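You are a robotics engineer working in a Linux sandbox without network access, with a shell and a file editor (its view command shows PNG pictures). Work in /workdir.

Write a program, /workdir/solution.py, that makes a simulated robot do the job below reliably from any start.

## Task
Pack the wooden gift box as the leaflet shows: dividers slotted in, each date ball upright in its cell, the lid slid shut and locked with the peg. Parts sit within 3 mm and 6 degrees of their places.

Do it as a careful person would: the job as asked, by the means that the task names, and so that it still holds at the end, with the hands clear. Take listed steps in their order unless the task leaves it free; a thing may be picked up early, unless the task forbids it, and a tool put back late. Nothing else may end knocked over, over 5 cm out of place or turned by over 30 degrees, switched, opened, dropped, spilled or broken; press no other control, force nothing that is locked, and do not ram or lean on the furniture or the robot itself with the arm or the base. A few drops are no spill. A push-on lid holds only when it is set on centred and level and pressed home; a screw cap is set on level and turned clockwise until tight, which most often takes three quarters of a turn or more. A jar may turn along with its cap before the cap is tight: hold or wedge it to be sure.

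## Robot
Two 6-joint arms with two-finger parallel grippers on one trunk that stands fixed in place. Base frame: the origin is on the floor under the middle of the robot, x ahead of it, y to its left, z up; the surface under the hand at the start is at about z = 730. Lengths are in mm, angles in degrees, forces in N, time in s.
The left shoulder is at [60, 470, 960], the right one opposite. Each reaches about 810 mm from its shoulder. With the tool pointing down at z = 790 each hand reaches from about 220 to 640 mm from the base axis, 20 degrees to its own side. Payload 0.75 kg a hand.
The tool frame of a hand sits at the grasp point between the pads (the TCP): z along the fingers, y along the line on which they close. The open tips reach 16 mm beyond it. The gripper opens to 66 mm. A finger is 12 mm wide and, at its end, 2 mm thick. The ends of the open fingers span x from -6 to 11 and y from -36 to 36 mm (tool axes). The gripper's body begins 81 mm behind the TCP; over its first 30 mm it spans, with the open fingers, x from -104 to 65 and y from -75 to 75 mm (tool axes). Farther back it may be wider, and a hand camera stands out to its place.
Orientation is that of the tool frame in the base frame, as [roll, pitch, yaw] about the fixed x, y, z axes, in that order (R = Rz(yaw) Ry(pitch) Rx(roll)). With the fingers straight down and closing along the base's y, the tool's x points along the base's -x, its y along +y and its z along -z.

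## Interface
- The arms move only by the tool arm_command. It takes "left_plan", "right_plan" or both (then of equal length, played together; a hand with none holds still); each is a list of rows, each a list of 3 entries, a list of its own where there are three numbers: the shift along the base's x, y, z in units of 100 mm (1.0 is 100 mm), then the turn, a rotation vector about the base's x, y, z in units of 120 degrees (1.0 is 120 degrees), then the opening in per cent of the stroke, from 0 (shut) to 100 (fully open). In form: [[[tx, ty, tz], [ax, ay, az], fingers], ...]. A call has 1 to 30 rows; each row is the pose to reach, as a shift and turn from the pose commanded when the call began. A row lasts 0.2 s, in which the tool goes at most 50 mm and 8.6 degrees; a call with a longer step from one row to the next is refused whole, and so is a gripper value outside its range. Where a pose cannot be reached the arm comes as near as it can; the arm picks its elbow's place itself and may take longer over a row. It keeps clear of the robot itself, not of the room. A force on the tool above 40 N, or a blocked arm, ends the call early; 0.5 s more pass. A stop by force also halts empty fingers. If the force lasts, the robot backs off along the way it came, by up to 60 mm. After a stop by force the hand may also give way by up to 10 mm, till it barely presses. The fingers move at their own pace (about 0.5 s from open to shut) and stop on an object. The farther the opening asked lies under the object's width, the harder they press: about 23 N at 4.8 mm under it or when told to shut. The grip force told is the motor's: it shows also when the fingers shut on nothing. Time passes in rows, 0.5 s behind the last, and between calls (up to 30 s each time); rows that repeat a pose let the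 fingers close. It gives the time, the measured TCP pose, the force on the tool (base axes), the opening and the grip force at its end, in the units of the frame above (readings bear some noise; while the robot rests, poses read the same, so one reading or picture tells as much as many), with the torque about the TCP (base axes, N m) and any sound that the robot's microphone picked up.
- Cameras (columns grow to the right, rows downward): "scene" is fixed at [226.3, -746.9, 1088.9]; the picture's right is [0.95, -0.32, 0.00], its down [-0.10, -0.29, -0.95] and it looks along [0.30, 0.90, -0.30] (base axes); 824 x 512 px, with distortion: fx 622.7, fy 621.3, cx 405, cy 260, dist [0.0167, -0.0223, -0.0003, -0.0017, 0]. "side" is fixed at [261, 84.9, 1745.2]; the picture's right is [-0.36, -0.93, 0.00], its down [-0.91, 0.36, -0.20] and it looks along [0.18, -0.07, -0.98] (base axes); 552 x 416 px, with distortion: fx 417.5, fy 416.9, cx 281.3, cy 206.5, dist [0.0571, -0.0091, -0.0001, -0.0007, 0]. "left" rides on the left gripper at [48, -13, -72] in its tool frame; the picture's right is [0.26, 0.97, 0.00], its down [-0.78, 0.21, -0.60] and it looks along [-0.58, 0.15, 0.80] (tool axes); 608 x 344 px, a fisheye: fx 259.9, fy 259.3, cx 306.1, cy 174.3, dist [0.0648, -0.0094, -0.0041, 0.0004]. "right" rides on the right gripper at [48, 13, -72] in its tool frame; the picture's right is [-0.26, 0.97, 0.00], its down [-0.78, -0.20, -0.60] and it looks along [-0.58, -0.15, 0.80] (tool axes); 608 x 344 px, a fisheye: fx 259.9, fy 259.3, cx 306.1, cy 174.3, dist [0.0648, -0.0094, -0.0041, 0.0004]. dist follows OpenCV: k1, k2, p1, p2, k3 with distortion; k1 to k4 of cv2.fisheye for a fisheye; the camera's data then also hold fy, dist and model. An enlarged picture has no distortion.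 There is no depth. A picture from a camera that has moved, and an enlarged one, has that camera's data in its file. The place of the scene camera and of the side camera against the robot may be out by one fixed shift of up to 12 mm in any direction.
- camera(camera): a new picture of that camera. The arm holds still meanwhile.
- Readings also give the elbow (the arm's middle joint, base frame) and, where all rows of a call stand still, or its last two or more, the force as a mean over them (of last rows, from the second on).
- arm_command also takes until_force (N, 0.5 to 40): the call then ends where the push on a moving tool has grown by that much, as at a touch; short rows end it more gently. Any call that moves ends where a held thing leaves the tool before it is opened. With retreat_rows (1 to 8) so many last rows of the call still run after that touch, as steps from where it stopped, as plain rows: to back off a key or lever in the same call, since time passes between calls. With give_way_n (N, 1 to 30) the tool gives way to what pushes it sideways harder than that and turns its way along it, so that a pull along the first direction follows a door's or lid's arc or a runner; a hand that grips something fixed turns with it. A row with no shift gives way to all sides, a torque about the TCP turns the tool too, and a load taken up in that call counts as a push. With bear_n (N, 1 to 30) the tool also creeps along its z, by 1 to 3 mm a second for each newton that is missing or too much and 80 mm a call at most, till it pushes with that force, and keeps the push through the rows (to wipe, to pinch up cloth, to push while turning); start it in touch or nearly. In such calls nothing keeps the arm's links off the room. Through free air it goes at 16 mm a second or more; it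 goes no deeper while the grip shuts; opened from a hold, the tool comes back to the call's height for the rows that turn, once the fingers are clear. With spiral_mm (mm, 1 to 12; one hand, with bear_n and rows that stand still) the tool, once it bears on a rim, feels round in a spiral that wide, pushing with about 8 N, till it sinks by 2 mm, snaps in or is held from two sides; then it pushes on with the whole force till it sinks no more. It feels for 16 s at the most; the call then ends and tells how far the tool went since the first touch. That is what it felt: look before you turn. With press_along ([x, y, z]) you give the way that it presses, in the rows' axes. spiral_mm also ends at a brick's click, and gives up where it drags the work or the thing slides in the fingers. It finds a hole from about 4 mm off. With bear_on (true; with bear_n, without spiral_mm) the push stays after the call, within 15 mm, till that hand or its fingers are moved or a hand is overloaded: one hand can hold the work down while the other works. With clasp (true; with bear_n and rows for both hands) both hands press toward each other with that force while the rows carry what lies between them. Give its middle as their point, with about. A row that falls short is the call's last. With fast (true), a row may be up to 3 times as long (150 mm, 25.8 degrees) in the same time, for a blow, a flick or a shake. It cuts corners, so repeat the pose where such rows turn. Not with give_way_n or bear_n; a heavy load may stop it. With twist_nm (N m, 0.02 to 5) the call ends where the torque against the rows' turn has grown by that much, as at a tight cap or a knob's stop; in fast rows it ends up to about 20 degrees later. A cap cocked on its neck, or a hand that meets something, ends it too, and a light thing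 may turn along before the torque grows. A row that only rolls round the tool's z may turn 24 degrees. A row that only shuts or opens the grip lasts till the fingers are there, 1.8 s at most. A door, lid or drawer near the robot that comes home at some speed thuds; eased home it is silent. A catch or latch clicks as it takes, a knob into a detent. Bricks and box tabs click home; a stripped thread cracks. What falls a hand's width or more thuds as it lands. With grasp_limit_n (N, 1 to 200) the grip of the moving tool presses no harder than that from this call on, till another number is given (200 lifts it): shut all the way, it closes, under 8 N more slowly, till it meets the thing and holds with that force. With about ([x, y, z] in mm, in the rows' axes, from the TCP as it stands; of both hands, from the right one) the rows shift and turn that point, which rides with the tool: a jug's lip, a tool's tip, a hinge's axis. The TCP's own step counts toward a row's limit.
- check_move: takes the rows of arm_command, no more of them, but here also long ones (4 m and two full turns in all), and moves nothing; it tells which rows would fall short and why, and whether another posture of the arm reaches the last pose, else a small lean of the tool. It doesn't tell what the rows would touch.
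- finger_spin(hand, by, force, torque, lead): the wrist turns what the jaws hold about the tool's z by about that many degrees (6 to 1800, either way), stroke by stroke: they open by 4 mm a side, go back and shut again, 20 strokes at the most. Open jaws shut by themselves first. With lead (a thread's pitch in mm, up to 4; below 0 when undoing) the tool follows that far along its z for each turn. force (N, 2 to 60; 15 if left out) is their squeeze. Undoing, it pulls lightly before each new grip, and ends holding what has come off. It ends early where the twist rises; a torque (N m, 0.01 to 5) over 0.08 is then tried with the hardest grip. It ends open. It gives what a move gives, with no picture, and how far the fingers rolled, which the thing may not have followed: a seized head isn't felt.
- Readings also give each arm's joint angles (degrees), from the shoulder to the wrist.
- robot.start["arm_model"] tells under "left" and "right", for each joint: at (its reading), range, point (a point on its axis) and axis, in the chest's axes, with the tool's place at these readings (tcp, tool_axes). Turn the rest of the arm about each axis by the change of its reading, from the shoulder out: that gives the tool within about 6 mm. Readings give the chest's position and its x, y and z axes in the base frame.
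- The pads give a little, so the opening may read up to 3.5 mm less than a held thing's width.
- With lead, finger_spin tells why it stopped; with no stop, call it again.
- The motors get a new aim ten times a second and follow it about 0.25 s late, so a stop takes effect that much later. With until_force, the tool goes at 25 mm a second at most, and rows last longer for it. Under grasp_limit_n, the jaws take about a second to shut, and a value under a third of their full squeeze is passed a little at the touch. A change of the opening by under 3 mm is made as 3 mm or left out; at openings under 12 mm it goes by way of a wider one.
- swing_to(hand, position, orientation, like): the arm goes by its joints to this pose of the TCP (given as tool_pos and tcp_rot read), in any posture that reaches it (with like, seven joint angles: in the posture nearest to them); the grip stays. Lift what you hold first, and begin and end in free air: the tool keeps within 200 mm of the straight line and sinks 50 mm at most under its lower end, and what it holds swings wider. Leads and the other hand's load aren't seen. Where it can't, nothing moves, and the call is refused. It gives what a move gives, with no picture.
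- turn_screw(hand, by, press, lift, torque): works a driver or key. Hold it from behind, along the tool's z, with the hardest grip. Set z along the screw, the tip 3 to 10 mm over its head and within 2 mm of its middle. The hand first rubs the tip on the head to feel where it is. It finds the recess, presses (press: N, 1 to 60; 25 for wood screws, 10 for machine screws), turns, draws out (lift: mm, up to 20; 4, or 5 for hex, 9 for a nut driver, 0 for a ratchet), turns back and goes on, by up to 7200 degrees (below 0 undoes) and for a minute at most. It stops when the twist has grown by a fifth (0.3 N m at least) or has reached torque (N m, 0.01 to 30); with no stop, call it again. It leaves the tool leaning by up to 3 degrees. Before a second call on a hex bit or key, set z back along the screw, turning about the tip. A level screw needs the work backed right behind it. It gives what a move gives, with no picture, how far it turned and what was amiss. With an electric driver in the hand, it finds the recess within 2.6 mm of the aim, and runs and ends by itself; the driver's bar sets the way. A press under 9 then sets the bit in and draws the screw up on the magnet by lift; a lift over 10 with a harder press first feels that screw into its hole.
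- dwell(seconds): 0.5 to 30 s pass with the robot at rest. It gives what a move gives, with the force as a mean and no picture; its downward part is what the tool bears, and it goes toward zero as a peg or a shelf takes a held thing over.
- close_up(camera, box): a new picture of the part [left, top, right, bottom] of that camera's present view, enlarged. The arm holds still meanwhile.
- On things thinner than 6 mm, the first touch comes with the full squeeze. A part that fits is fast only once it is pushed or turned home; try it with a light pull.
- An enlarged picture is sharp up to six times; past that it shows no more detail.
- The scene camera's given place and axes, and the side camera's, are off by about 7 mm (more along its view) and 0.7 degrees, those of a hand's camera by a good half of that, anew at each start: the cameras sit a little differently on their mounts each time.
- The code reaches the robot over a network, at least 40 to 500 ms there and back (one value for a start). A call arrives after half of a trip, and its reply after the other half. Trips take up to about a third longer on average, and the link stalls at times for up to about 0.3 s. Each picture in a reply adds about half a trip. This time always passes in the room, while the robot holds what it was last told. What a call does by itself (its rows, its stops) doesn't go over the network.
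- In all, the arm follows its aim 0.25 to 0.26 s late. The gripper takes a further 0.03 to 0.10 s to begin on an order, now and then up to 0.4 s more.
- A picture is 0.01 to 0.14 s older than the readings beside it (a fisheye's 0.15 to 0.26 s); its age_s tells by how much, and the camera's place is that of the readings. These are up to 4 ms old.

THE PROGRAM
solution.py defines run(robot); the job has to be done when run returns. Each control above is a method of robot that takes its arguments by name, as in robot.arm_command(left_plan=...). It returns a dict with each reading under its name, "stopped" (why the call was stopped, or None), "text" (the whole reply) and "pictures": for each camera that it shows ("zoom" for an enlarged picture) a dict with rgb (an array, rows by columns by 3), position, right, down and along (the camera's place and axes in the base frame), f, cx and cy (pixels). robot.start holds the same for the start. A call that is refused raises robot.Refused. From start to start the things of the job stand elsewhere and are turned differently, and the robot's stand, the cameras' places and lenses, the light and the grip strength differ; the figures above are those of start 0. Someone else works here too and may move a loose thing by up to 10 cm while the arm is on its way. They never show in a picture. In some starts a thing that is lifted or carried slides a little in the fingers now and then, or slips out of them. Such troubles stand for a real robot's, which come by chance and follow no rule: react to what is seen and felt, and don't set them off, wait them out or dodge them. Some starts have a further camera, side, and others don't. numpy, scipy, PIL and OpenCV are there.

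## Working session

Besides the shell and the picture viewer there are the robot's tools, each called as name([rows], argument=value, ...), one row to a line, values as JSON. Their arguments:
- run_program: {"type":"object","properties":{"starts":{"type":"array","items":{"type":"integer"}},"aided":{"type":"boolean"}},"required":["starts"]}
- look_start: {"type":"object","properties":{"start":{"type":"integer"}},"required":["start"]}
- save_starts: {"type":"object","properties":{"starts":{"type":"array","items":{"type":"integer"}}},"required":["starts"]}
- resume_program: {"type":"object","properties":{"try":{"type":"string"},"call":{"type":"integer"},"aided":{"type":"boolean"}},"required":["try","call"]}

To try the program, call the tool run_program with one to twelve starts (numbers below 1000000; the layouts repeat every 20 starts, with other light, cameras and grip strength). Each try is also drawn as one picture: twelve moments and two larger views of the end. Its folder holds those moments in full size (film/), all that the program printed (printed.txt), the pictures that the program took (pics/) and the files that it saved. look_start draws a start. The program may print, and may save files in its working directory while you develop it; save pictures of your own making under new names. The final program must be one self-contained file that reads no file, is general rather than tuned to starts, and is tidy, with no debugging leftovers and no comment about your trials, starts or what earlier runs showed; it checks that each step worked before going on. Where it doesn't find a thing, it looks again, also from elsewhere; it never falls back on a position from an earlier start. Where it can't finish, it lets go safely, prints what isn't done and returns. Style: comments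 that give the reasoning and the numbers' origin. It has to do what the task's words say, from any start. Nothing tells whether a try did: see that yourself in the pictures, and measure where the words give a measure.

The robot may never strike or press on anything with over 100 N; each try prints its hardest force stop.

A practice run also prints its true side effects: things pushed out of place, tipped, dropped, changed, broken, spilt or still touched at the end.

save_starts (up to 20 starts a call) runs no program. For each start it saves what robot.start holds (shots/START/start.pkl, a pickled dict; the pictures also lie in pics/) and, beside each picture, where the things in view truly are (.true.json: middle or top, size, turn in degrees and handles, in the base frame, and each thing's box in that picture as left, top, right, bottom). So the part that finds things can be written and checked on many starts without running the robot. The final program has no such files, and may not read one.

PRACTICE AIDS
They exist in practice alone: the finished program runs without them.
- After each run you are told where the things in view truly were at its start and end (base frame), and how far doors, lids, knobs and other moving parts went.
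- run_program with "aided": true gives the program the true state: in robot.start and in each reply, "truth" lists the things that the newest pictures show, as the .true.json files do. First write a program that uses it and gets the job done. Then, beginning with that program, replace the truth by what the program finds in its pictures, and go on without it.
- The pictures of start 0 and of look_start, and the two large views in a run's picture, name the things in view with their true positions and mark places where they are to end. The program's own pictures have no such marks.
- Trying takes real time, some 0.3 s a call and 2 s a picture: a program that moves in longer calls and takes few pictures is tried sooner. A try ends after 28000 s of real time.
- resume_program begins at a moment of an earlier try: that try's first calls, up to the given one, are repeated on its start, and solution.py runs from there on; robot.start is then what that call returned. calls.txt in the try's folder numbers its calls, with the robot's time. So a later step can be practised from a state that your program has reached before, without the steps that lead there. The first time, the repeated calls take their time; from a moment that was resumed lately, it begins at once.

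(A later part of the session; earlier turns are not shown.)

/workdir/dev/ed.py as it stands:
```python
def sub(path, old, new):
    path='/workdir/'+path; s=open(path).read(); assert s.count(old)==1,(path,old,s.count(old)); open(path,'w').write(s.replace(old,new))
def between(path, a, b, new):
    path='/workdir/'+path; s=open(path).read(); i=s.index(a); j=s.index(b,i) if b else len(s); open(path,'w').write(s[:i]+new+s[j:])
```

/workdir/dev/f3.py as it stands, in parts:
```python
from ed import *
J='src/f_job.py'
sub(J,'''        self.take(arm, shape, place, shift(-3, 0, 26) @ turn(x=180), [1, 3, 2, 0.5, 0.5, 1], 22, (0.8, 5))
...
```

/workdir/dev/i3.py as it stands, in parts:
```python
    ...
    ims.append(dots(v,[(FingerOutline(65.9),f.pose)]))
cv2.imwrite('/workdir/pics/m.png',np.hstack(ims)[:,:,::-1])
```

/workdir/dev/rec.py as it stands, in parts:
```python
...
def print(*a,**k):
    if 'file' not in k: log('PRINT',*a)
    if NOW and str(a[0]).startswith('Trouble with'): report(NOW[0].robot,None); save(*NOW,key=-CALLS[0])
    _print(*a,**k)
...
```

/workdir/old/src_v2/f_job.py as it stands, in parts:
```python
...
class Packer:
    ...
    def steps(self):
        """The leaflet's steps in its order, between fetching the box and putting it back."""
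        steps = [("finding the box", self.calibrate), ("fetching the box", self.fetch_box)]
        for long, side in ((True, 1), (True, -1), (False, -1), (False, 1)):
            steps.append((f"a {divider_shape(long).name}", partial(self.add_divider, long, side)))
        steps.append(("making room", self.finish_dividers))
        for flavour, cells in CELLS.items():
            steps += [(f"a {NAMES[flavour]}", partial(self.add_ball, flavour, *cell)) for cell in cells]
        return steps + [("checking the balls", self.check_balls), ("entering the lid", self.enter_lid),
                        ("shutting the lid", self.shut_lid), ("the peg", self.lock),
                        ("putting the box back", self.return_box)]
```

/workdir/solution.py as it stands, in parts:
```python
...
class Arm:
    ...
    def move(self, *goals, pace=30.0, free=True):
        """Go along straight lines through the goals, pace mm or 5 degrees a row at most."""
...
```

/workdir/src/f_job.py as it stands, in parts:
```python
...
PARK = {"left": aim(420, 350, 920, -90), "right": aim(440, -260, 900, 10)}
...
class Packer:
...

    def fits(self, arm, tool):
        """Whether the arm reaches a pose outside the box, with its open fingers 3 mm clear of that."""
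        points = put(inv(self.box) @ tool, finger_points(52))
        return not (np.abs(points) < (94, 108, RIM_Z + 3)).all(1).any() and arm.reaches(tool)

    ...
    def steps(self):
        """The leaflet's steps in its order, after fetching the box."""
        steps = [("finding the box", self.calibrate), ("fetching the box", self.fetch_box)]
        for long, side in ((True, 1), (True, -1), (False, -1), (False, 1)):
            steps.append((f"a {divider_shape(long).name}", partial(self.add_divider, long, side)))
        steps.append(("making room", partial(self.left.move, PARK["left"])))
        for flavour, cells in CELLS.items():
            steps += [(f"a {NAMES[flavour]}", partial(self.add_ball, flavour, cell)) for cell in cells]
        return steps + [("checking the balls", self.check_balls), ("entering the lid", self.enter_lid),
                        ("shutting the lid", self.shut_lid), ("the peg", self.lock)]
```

```bash
cd /workdir && cat >> dev/final_more.txt <<'E'
134 372 27 -88 399 26 373 -4 346 24 371 55 322 -35 373 26 422 85 425 27 373 -34 319 81 372 84 320 24 427 -31 372 30 316 121
135 379 31 -87 406 30 378 59 353 28 381 0 330 -32 380 29 430 91 434 32 383 -30 323 85 377 88 327 27 436 -28 379 34 322 124
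136 384 26 -89 357 23 383 53 411 24 384 -6 332 -37 384 24 437 85 438 25 331 81 385 -35 383 83 331 23 437 -35 384 29 329 120
137 379 26 -89 406 24 379 53 353 23 379 -7 327 -38 379 24 431 83 433 24 380 -35 325 82 378 82 326 23 432 -35 379 29 324 121
138 375 32 -89 401 31 375 0 349 30 375 59 377 31 323 -29 429 91 428 30 375 -29 322 89 375 89 323 28 428 -29 375 36 321 127
139 379 30 -90 352 27 378 57 405 28 379 -2 327 -31 378 27 430 87 431 28 378 -33 325 86 378 86 326 26 433 -30 378 33 325 125
140 375 27 -89 402 25 374 54 349 23 376 -5 324 -36 375 24 427 86 429 26 377 -34 320 81 375 84 322 23 430 -32 375 30 320 121
141 376 26 -89 350 23 375 54 403 24 377 -6 324 -36 376 24 427 84 378 -35 431 25 320 81 375 83 323 24 430 -33 376 29 320 121
142 384 28 -90 411 26 384 55 358 25 384 -4 332 -33 384 27 438 85 438 27 385 -33 331 82 385 85 332 26 437 -35 384 31 331 123
143 387 14 -90 360 12 387 -18 413 12 387 42 333 -47 387 12 440 72 440 12 386 -46 334 71 387 70 334 12 439 -47 386 17 333 110
144 380 27 -89 407 25 381 -6 354 24 380 54 328 -36 379 24 433 84 434 25 382 -34 326 83 380 84 327 25 435 -33 380 30 325 121
145 371 39 -88 398 38 373 7 345 36 371 67 321 -25 372 37 423 98 426 39 374 -22 316 94 370 96 318 35 427 -20 371 42 316 132
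E
python3 dev/final.py | tail -12; cat dev/endpics.py; cd dev && python3 endpics.py 061; cmp ../solution.py ../runs/061_start145/solution.py && echo same
```

```text
134 dividers 0.6  balls max 2.1 mean 1.3  lid 0.5  peg 0.3
135 dividers 0.6  balls max 1.7 mean 0.8  lid 0.5  peg 0.5
136 dividers 0.6  balls max 2.0 mean 0.9  lid 0.2  peg 0.5
137 dividers 1.1  balls max 1.6 mean 0.7  lid 0.1  peg 0.5
138 dividers 1.1  balls max 2.3 mean 1.2  lid 0.7  peg 0.4
139 dividers 0.5  balls max 1.8 mean 1.1  lid 0.7  peg 0.2
140 dividers 0.8  balls max 1.6 mean 1.0  lid 0.2  peg 0.2
141 dividers 0.9  balls max 1.9 mean 1.0  lid 0.3  peg 0.7
142 dividers 0.6  balls max 2.3 mean 1.3  lid 0.2  peg 0.4
143 dividers 0.7  balls max 1.4 mean 0.7  lid 0.9  peg 0.4
144 dividers 0.8  balls max 1.8 mean 1.0  lid 0.3  peg 0.2
145 dividers 0.9  balls max 1.5 mean 0.8  lid 0.5  peg 1.2
import sys,glob,os,cv2,numpy as np
ims=[]
for d in sorted(sum((glob.glob('/workdir/runs/%s_*'%b) for b in sys.argv[1:]),[]),key=lambda d:int(d.split('start')[1])):
    F=sorted(glob.glob(d+'/pics/*.png'),key=lambda f:int(os.path.basename(f).split('_')[0]))
    k=max(i for i,f in enumerate(F) if f.endswith('_right.png'))
    while not F[k].endswith('zoom.png'): k-=1
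    im=cv2.imread(F[k]); h,w=im.shape[:2]; im=cv2.resize(im[:int(h*.78)],(400,312),interpolation=cv2.INTER_AREA)
    im=np.clip(im*(150/np.percentile(im,90)),0,255).astype(np.uint8)
    cv2.putText(im,d.split('start')[1],(5,22),0,.7,(255,255,255),2); ims.append(im)
while len(ims)%4: ims.append(ims[0]*0)
cv2.imwrite('/workdir/pics/ends.png',np.vstack([np.hstack(ims[i:i+4]) for i in range(0,len(ims),4)]))
same
```

View /workdir/runs/061_start141/film.png

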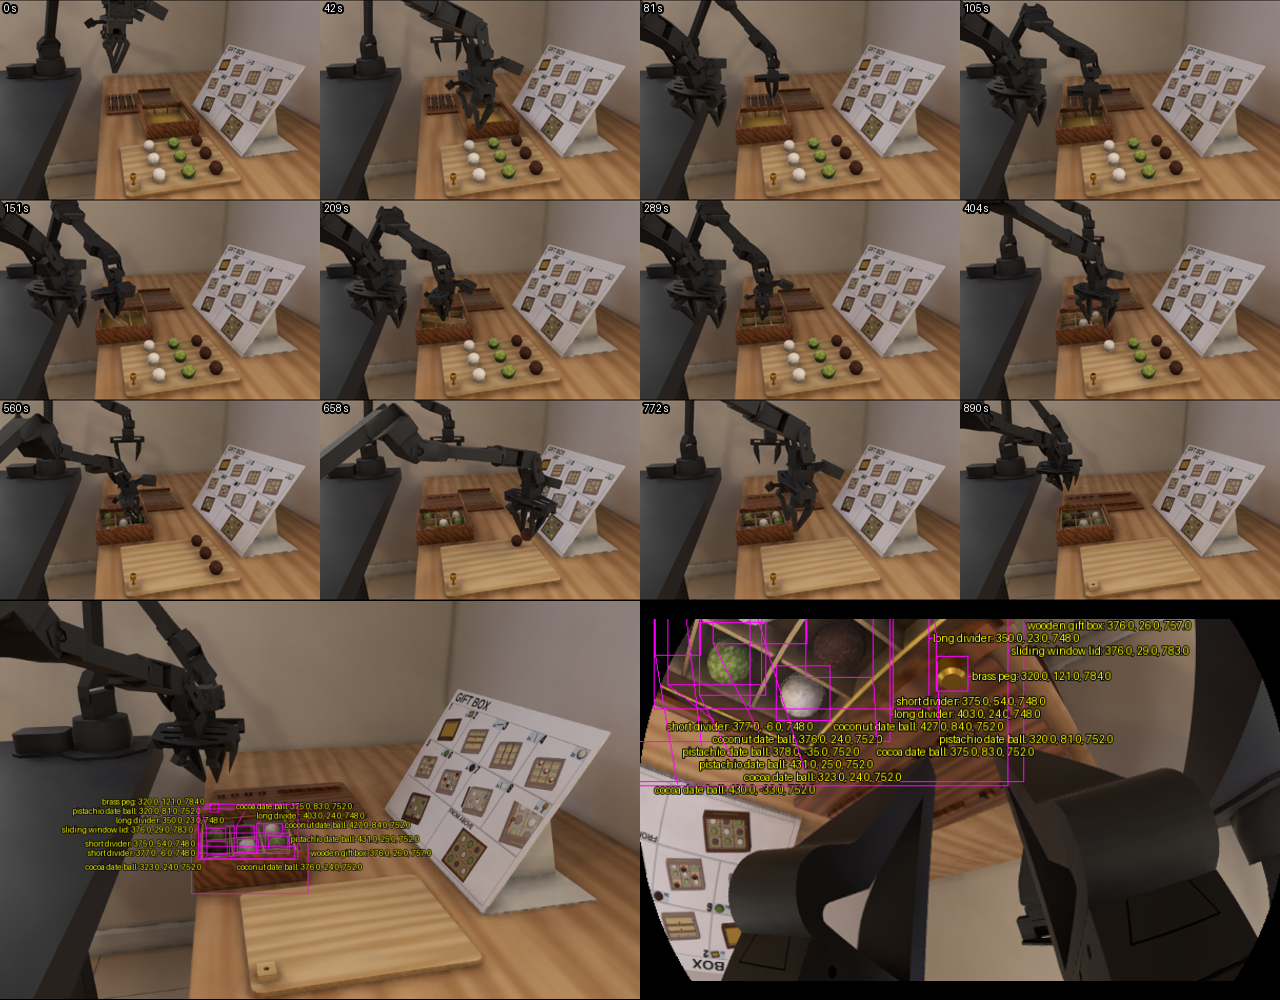

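View /workdir/pics/ends.png

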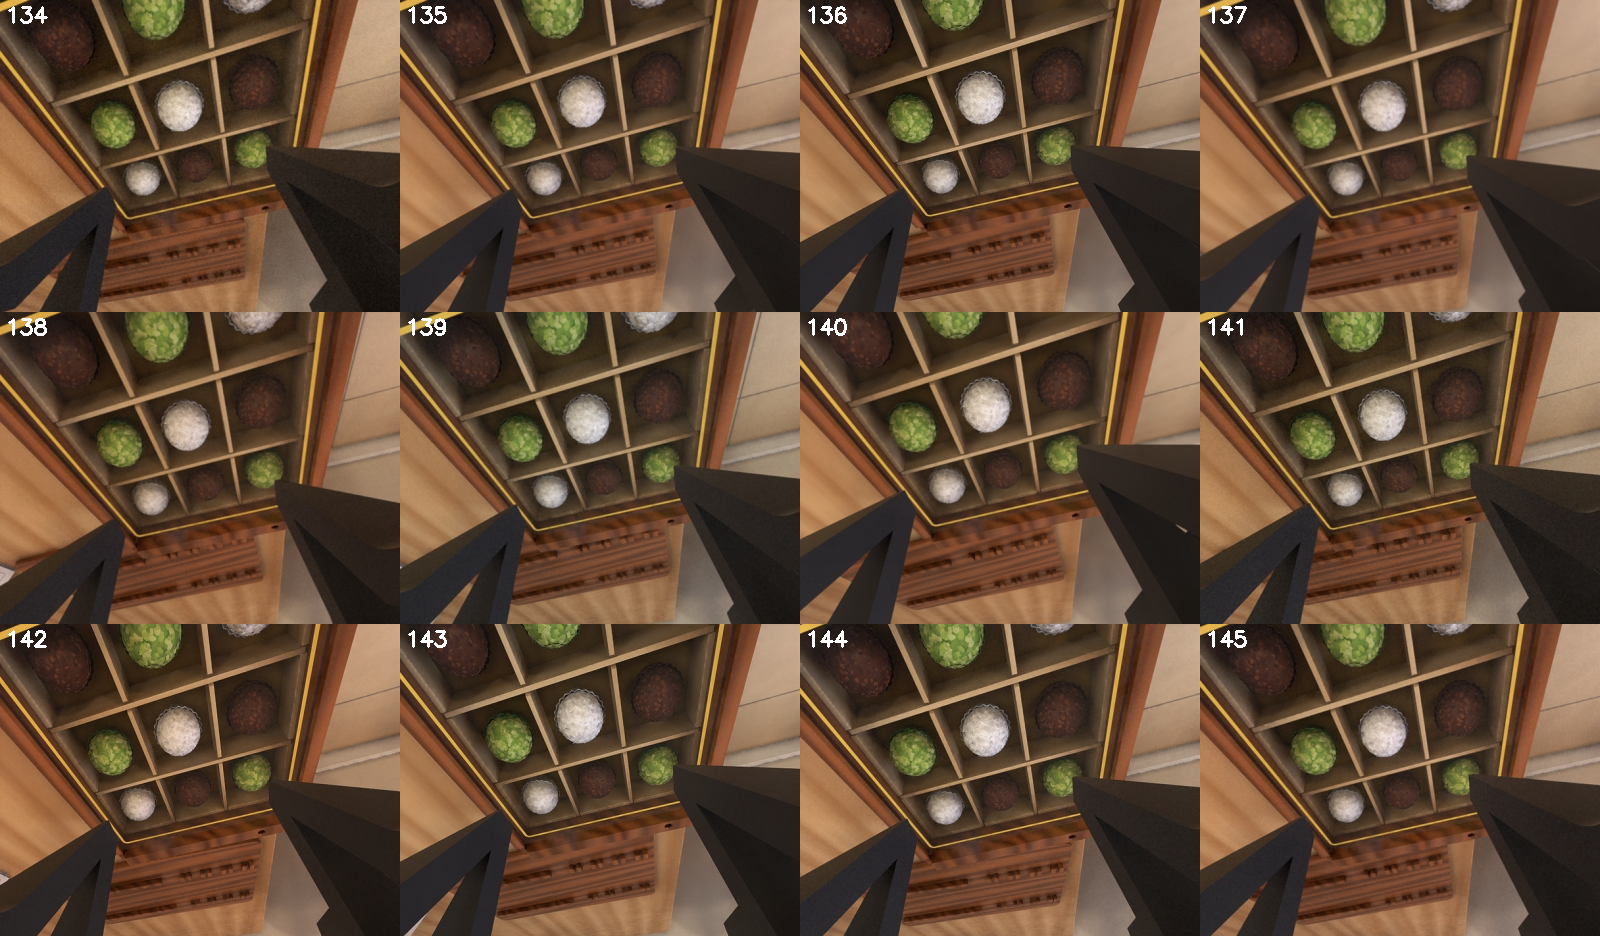

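```bash
cd /workdir && for s in 141 143; do echo $s; awk '{print $1,$4}' runs/061_start$s/calls.txt | grep -n swing | tail -4 | tr '\n' ';'; echo; done; python3 - <<'E'
import glob,os,cv2,numpy as np
rows=[]
for s in (141,143):
    d=f'/workdir/runs/061_start{s}'
    sw=[int(l.split()[0]) for l in open(d+'/calls.txt') if 'swing' in l][2]
    F=sorted(glob.glob(d+'/pics/*.png'),key=lambda f:int(os.path.basename(f).split('_')[0])); n=[int(os.path.basename(f).split('_')[0]) for f in F]
    k=max(i for i in range(len(F)) if n[i]<sw); print(s,sw,[os.path.basename(f) for f in F[k-1:k+4]]); print(''.join(open(d+'/calls.txt').readlines()[sw-14:sw]).replace('\n',';'))
    ims=[]
    for f in F[k-1:k+4]:
        im=cv2.imread(f); im=cv2.resize(im,(int(im.shape[1]*220/im.shape[0]),220),interpolation=cv2.INTER_AREA); ims.append(np.clip(im*1.3,0,255).astype(np.uint8))
    r=np.hstack(ims); rows.append(r)
w=max(r.shape[1] for r in rows); cv2.imwrite('/workdir/pics/m.png',np.vstack([np.pad(r,((0,0),(0,w-r.shape[1]),(0,0))) for r in rows]))
E
```

```text
141
537:537 swing_to;538:538 swing_to;543:543 swing_to;544:544 swing_to;
143
516:516 swing_to;517:517 swing_to;522:522 swing_to;523:523 swing_to;
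141 537 ['530_zoom.png', '532_zoom.png', '537_zoom.png', '541_zoom.png', '544_zoom.png']
524 741.6 s arm_command;525 741.7 s close_up;526 746.1 s arm_command;527 746.2 s camera;528 751.5 s arm_command;529 751.6 s close_up;530 753.7 s arm_command;531 753.7 s close_up;532 755.2 s arm_command;533 757.4 s arm_command;534 758.8 s arm_command;535 760.8 s arm_command;536 762.1 s arm_command;537 763.9 s swing_to;
143 516 ['512_zoom.png', '514_zoom.png', '516_zoom.png', '518_zoom.png', '522_zoom.png']
503 751.4 s arm_command;504 751.5 s close_up;505 756.3 s arm_command;506 756.4 s camera;507 761.8 s arm_command;508 761.9 s close_up;509 764.1 s arm_command;510 764.2 s close_up;511 765.7 s arm_command;512 767.6 s arm_command;513 768.8 s arm_command;514 770.9 s arm_command;515 772.1 s arm_command;516 773.8 s swing_to;
```

```bash
cd /workdir && python3 - <<'E'
import glob,os,cv2,numpy as np
rows=[]
for s in (141,143):
    d=f'/workdir/runs/061_start{s}'
    F=sorted(glob.glob(d+'/pics/*.png'),key=lambda f:int(os.path.basename(f).split('_')[0]))
    L=[i for i,f in enumerate(F) if f.endswith('_left.png')][-6:]
    print(s,[os.path.basename(f) for f in F[L[0]:L[-1]+3]])
    ims=[]
    for f in [F[i] for i in L]:
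        im=cv2.imread(f); im=cv2.resize(im,(480,272),interpolation=cv2.INTER_AREA); im=np.clip(im*1.3,0,255).astype(np.uint8); cv2.putText(im,f'{s} '+os.path.basename(f)[:3],(5,22),0,.7,(255,255,255),2); ims.append(im)
    rows+=[np.hstack(ims[:3]),np.hstack(ims[3:])]
cv2.imwrite('/workdir/pics/m.png',np.vstack(rows))
E
```

```text
141 ['030_left.png', '042_left.png', '046_zoom.png', '049_zoom.png', '051_zoom.png', '053_zoom.png', '059_zoom.png', '060_zoom.png', '066_zoom.png', '067_zoom.png', '071_zoom.png', '072_zoom.png', '075_zoom.png', '076_zoom.png', '084_zoom.png', '088_zoom.png', '090_zoom.png', '092_zoom.png', '096_zoom.png', '101_zoom.png', '102_zoom.png', '107_zoom.png', '108_zoom.png', '112_zoom.png', '113_zoom.png', '115_zoom.png', '116_zoom.png', '119_zoom.png', '120_zoom.png', '122_zoom.png', '123_zoom.png', '125_zoom.png', '126_zoom.png', '128_zoom.png', '129_zoom.png', '132_zoom.png', '133_zoom.png', '135_zoom.png', '136_zoom.png', '138_zoom.png', '139_zoom.png', '147_zoom.png', '151_zoom.png', '153_zoom.png', '155_zoom.png', '158_zoom.png', '163_zoom.png', '164_zoom.png', '170_zoom.png', '171_zoom.png', '174_zoom.png', '175_zoom.png', '177_zoom.png', '178_zoom.png', '181_zoom.png', '182_zoom.png', '188_zoom.png', '192_zoom.png', '194_zoom.png', '196_zoom.png', '199_zoom.png', '204_zoom.png', '205_zoom.png', '211_zoom.png', '212_zoom.png', '214_zoom.png', '215_zoom.png', '217_zoom.png', '218_zoom.png', '220_zoom.png', '221_zoom.png', '228_zoom.png', '230_zoom.png', '232_zoom.png', '234_zoom.png', '235_zoom.png', '238_zoom.png', '239_zoom.png', '243_zoom.png', '247_right.png', '249_zoom.png', '251_zoom.png', '253_zoom.png', '259_zoom.png', '262_zoom.png', '265_zoom.png', '272_zoom.png', '274_zoom.png', '276_zoom.png', '278_zoom.png', '280_zoom.png', '283_zoom.png',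 '287_right.png', '289_zoom.png', '291_zoom.png', '293_zoom.png', '295_zoom.png', '298_zoom.png', '302_zoom.png', '307_zoom.png', '309_zoom.png', '312_right.png', '314_zoom.png', '317_zoom.png', '319_zoom.png', '323_zoom.png', '326_zoom.png', '329_zoom.png', '332_zoom.png', '335_zoom.png', '338_right.png', '340_zoom.png', '342_zoom.png', '344_zoom.png', '348_zoom.png', '351_zoom.png', '355_zoom.png', '363_zoom.png', '365_zoom.png', '367_zoom.png', '370_zoom.png', '372_zoom.png', '374_zoom.png', '377_zoom.png', '379_zoom.png', '382_right.png', '384_zoom.png', '386_zoom.png', '388_zoom.png', '390_zoom.png', '392_zoom.png', '395_zoom.png', '399_zoom.png', '402_zoom.png', '406_zoom.png', '408_zoom.png', '410_zoom.png', '412_zoom.png', '415_right.png', '418_zoom.png', '420_zoom.png', '422_zoom.png', '428_zoom.png', '431_zoom.png', '434_zoom.png', '443_zoom.png', '445_zoom.png', '447_zoom.png', '450_zoom.png', '453_right.png', '455_zoom.png', '457_zoom.png', '459_zoom.png', '463_zoom.png', '466_zoom.png', '469_zoom.png', '477_zoom.png', '479_zoom.png', '481_zoom.png', '484_zoom.png', '487_zoom.png', '489_zoom.png', '491_zoom.png', '494_zoom.png', '497_right.png', '499_zoom.png', '501_zoom.png', '503_zoom.png', '510_zoom.png', '514_zoom.png', '517_zoom.png', '521_zoom.png', '523_zoom.png', '526_right.png', '528_zoom.png', '530_zoom.png', '532_zoom.png', '537_zoom.png', '541_zoom.png', '544_zoom.png', '551_zoom.png', '553_zoom.png', '555_zoom.png', '558_zoom.png', '560_zoom.png', '562_zoom.png', '564_zoom.png', '567_zoom.png', '572_zoom.png', '574_zoom.png', '576_zoom.png', '578_left.png', '580_zoom.png', '582_zoom.png', '591_left.png', '598_left.png', '600_zoom.png', '602_zoom.png', '605_left.png', '608_zoom.png', '610_zoom.png']
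143 ['030_left.png', '041_left.png', '045_zoom.png', '048_zoom.png', '050_zoom.png', '052_zoom.png', '058_zoom.png', '059_zoom.png', '066_zoom.png', '067_zoom.png', '071_zoom.png', '072_zoom.png', '076_zoom.png', '077_zoom.png', '080_zoom.png', '081_zoom.png', '083_zoom.png', '084_zoom.png', '087_zoom.png', '088_zoom.png', '090_zoom.png', '091_zoom.png', '094_zoom.png', '095_zoom.png', '102_zoom.png', '106_zoom.png', '109_zoom.png', '111_zoom.png', '113_zoom.png', '118_zoom.png', '119_zoom.png', '126_zoom.png', '127_zoom.png', '130_zoom.png', '131_zoom.png', '134_zoom.png', '135_zoom.png', '137_zoom.png', '138_zoom.png', '140_zoom.png', '141_zoom.png', '148_zoom.png', '152_zoom.png', '154_zoom.png', '156_zoom.png', '159_zoom.png', '164_zoom.png', '165_zoom.png', '171_zoom.png', '172_zoom.png', '174_zoom.png', '175_zoom.png', '177_zoom.png', '178_zoom.png', '185_zoom.png', '188_zoom.png', '191_zoom.png', '193_zoom.png', '195_zoom.png', '199_zoom.png', '200_zoom.png', '205_zoom.png', '206_zoom.png', '208_zoom.png', '209_zoom.png', '216_zoom.png', '219_right.png', '221_zoom.png', '223_zoom.png', '226_zoom.png', '230_zoom.png', '233_zoom.png', '237_zoom.png', '245_zoom.png', '247_zoom.png', '249_zoom.png', '251_zoom.png', '255_right.png', '257_zoom.png', '259_zoom.png', '261_zoom.png', '264_zoom.png', '268_zoom.png', '271_zoom.png', '274_zoom.png', '276_zoom.png', '279_right.png', '282_zoom.png', '284_zoom.png', '286_zoom.png', '288_zoom.png', '291_zoom.png', '294_zoom.png', '298_zoom.png', '300_zoom.png', '302_zoom.png', '305_right.png', '307_zoom.png', '309_zoom.png', '311_zoom.png', '316_zoom.png', '319_zoom.png', '322_zoom.png', '328_zoom.png', '331_zoom.png', '333_zoom.png', '336_zoom.png', '338_zoom.png', '340_zoom.png', '342_zoom.png', '345_zoom.png', '348_right.png',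 '351_zoom.png', '353_zoom.png', '355_zoom.png', '358_zoom.png', '361_zoom.png', '364_zoom.png', '371_zoom.png', '373_zoom.png', '376_right.png', '378_zoom.png', '380_zoom.png', '382_zoom.png', '390_zoom.png', '393_zoom.png', '396_zoom.png', '400_zoom.png', '402_zoom.png', '404_zoom.png', '407_zoom.png', '411_right.png', '413_zoom.png', '415_zoom.png', '417_zoom.png', '421_zoom.png', '424_zoom.png', '427_zoom.png', '435_zoom.png', '437_zoom.png', '439_zoom.png', '442_zoom.png', '444_zoom.png', '446_zoom.png', '448_zoom.png', '451_zoom.png', '454_right.png', '457_zoom.png', '459_zoom.png', '461_zoom.png', '467_zoom.png', '470_zoom.png', '473_zoom.png', '479_zoom.png', '482_zoom.png', '484_zoom.png', '487_zoom.png', '490_right.png', '492_zoom.png', '494_zoom.png', '496_zoom.png', '500_zoom.png', '503_zoom.png', '507_zoom.png', '512_zoom.png', '514_zoom.png', '516_zoom.png', '518_zoom.png', '522_zoom.png', '524_zoom.png', '526_zoom.png', '531_zoom.png', '539_zoom.png', '541_zoom.png', '543_zoom.png', '546_zoom.png', '550_zoom.png', '552_zoom.png', '554_zoom.png', '557_left.png', '559_zoom.png', '561_zoom.png', '570_left.png', '576_left.png', '578_zoom.png', '581_zoom.png', '585_left.png', '588_zoom.png', '590_zoom.png']
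```

View /workdir/pics/m.png

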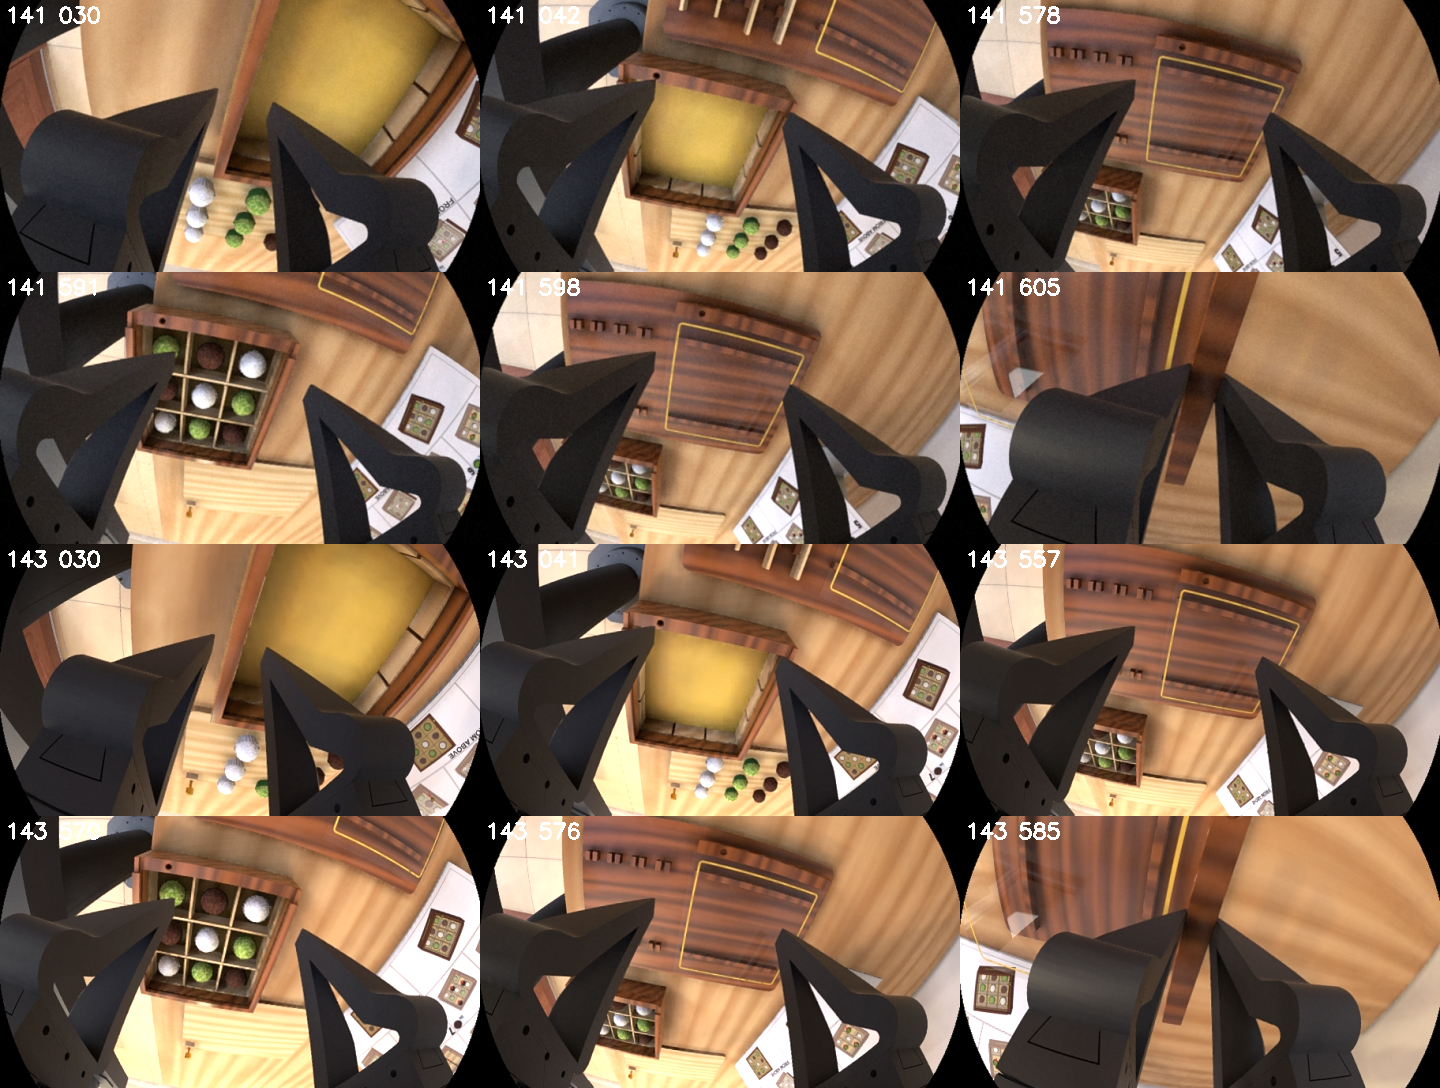

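```bash
cd /workdir/dev && cat > x.py <<'E'
from ed import *
sub('src/f_job.py','''    def fits(self, arm, tool):''','''    def park(self):
        for arm in self.arms:
            arm.move(PARK[arm.side])

    def fits(self, arm, tool):''')
sub('src/f_job.py','''("making room", partial(self.left.move, PARK["left"]))''','''("making room", self.park)''')
sub('src/f_job.py','''("the peg", self.lock)]''','''("the peg", self.lock),
                        ("taking the hands away", self.park)]''')
E
python3 x.py; cd .. && cat src/*.py > solution.py && cp solution.py old/solution_v9.py && diff old/solution_v8.py solution.py; awk 'length>110' solution.py | wc -l; python3 -c "import solution"; grep -n -i "start [0-9]\|trial\|debug\|truth\|open(" solution.py
```

```text
1161a1162,1165
>     def park(self):
>         for arm in self.arms:
>             arm.move(PARK[arm.side])
> 
1992c1996
<         steps.append(("making room", partial(self.left.move, PARK["left"])))
---
>         steps.append(("making room", self.park))
1996c2000,2001
<                         ("shutting the lid", self.shut_lid), ("the peg", self.lock)]
---
>                         ("shutting the lid", self.shut_lid), ("the peg", self.lock),
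>                         ("taking the hands away", self.park)]
0
```

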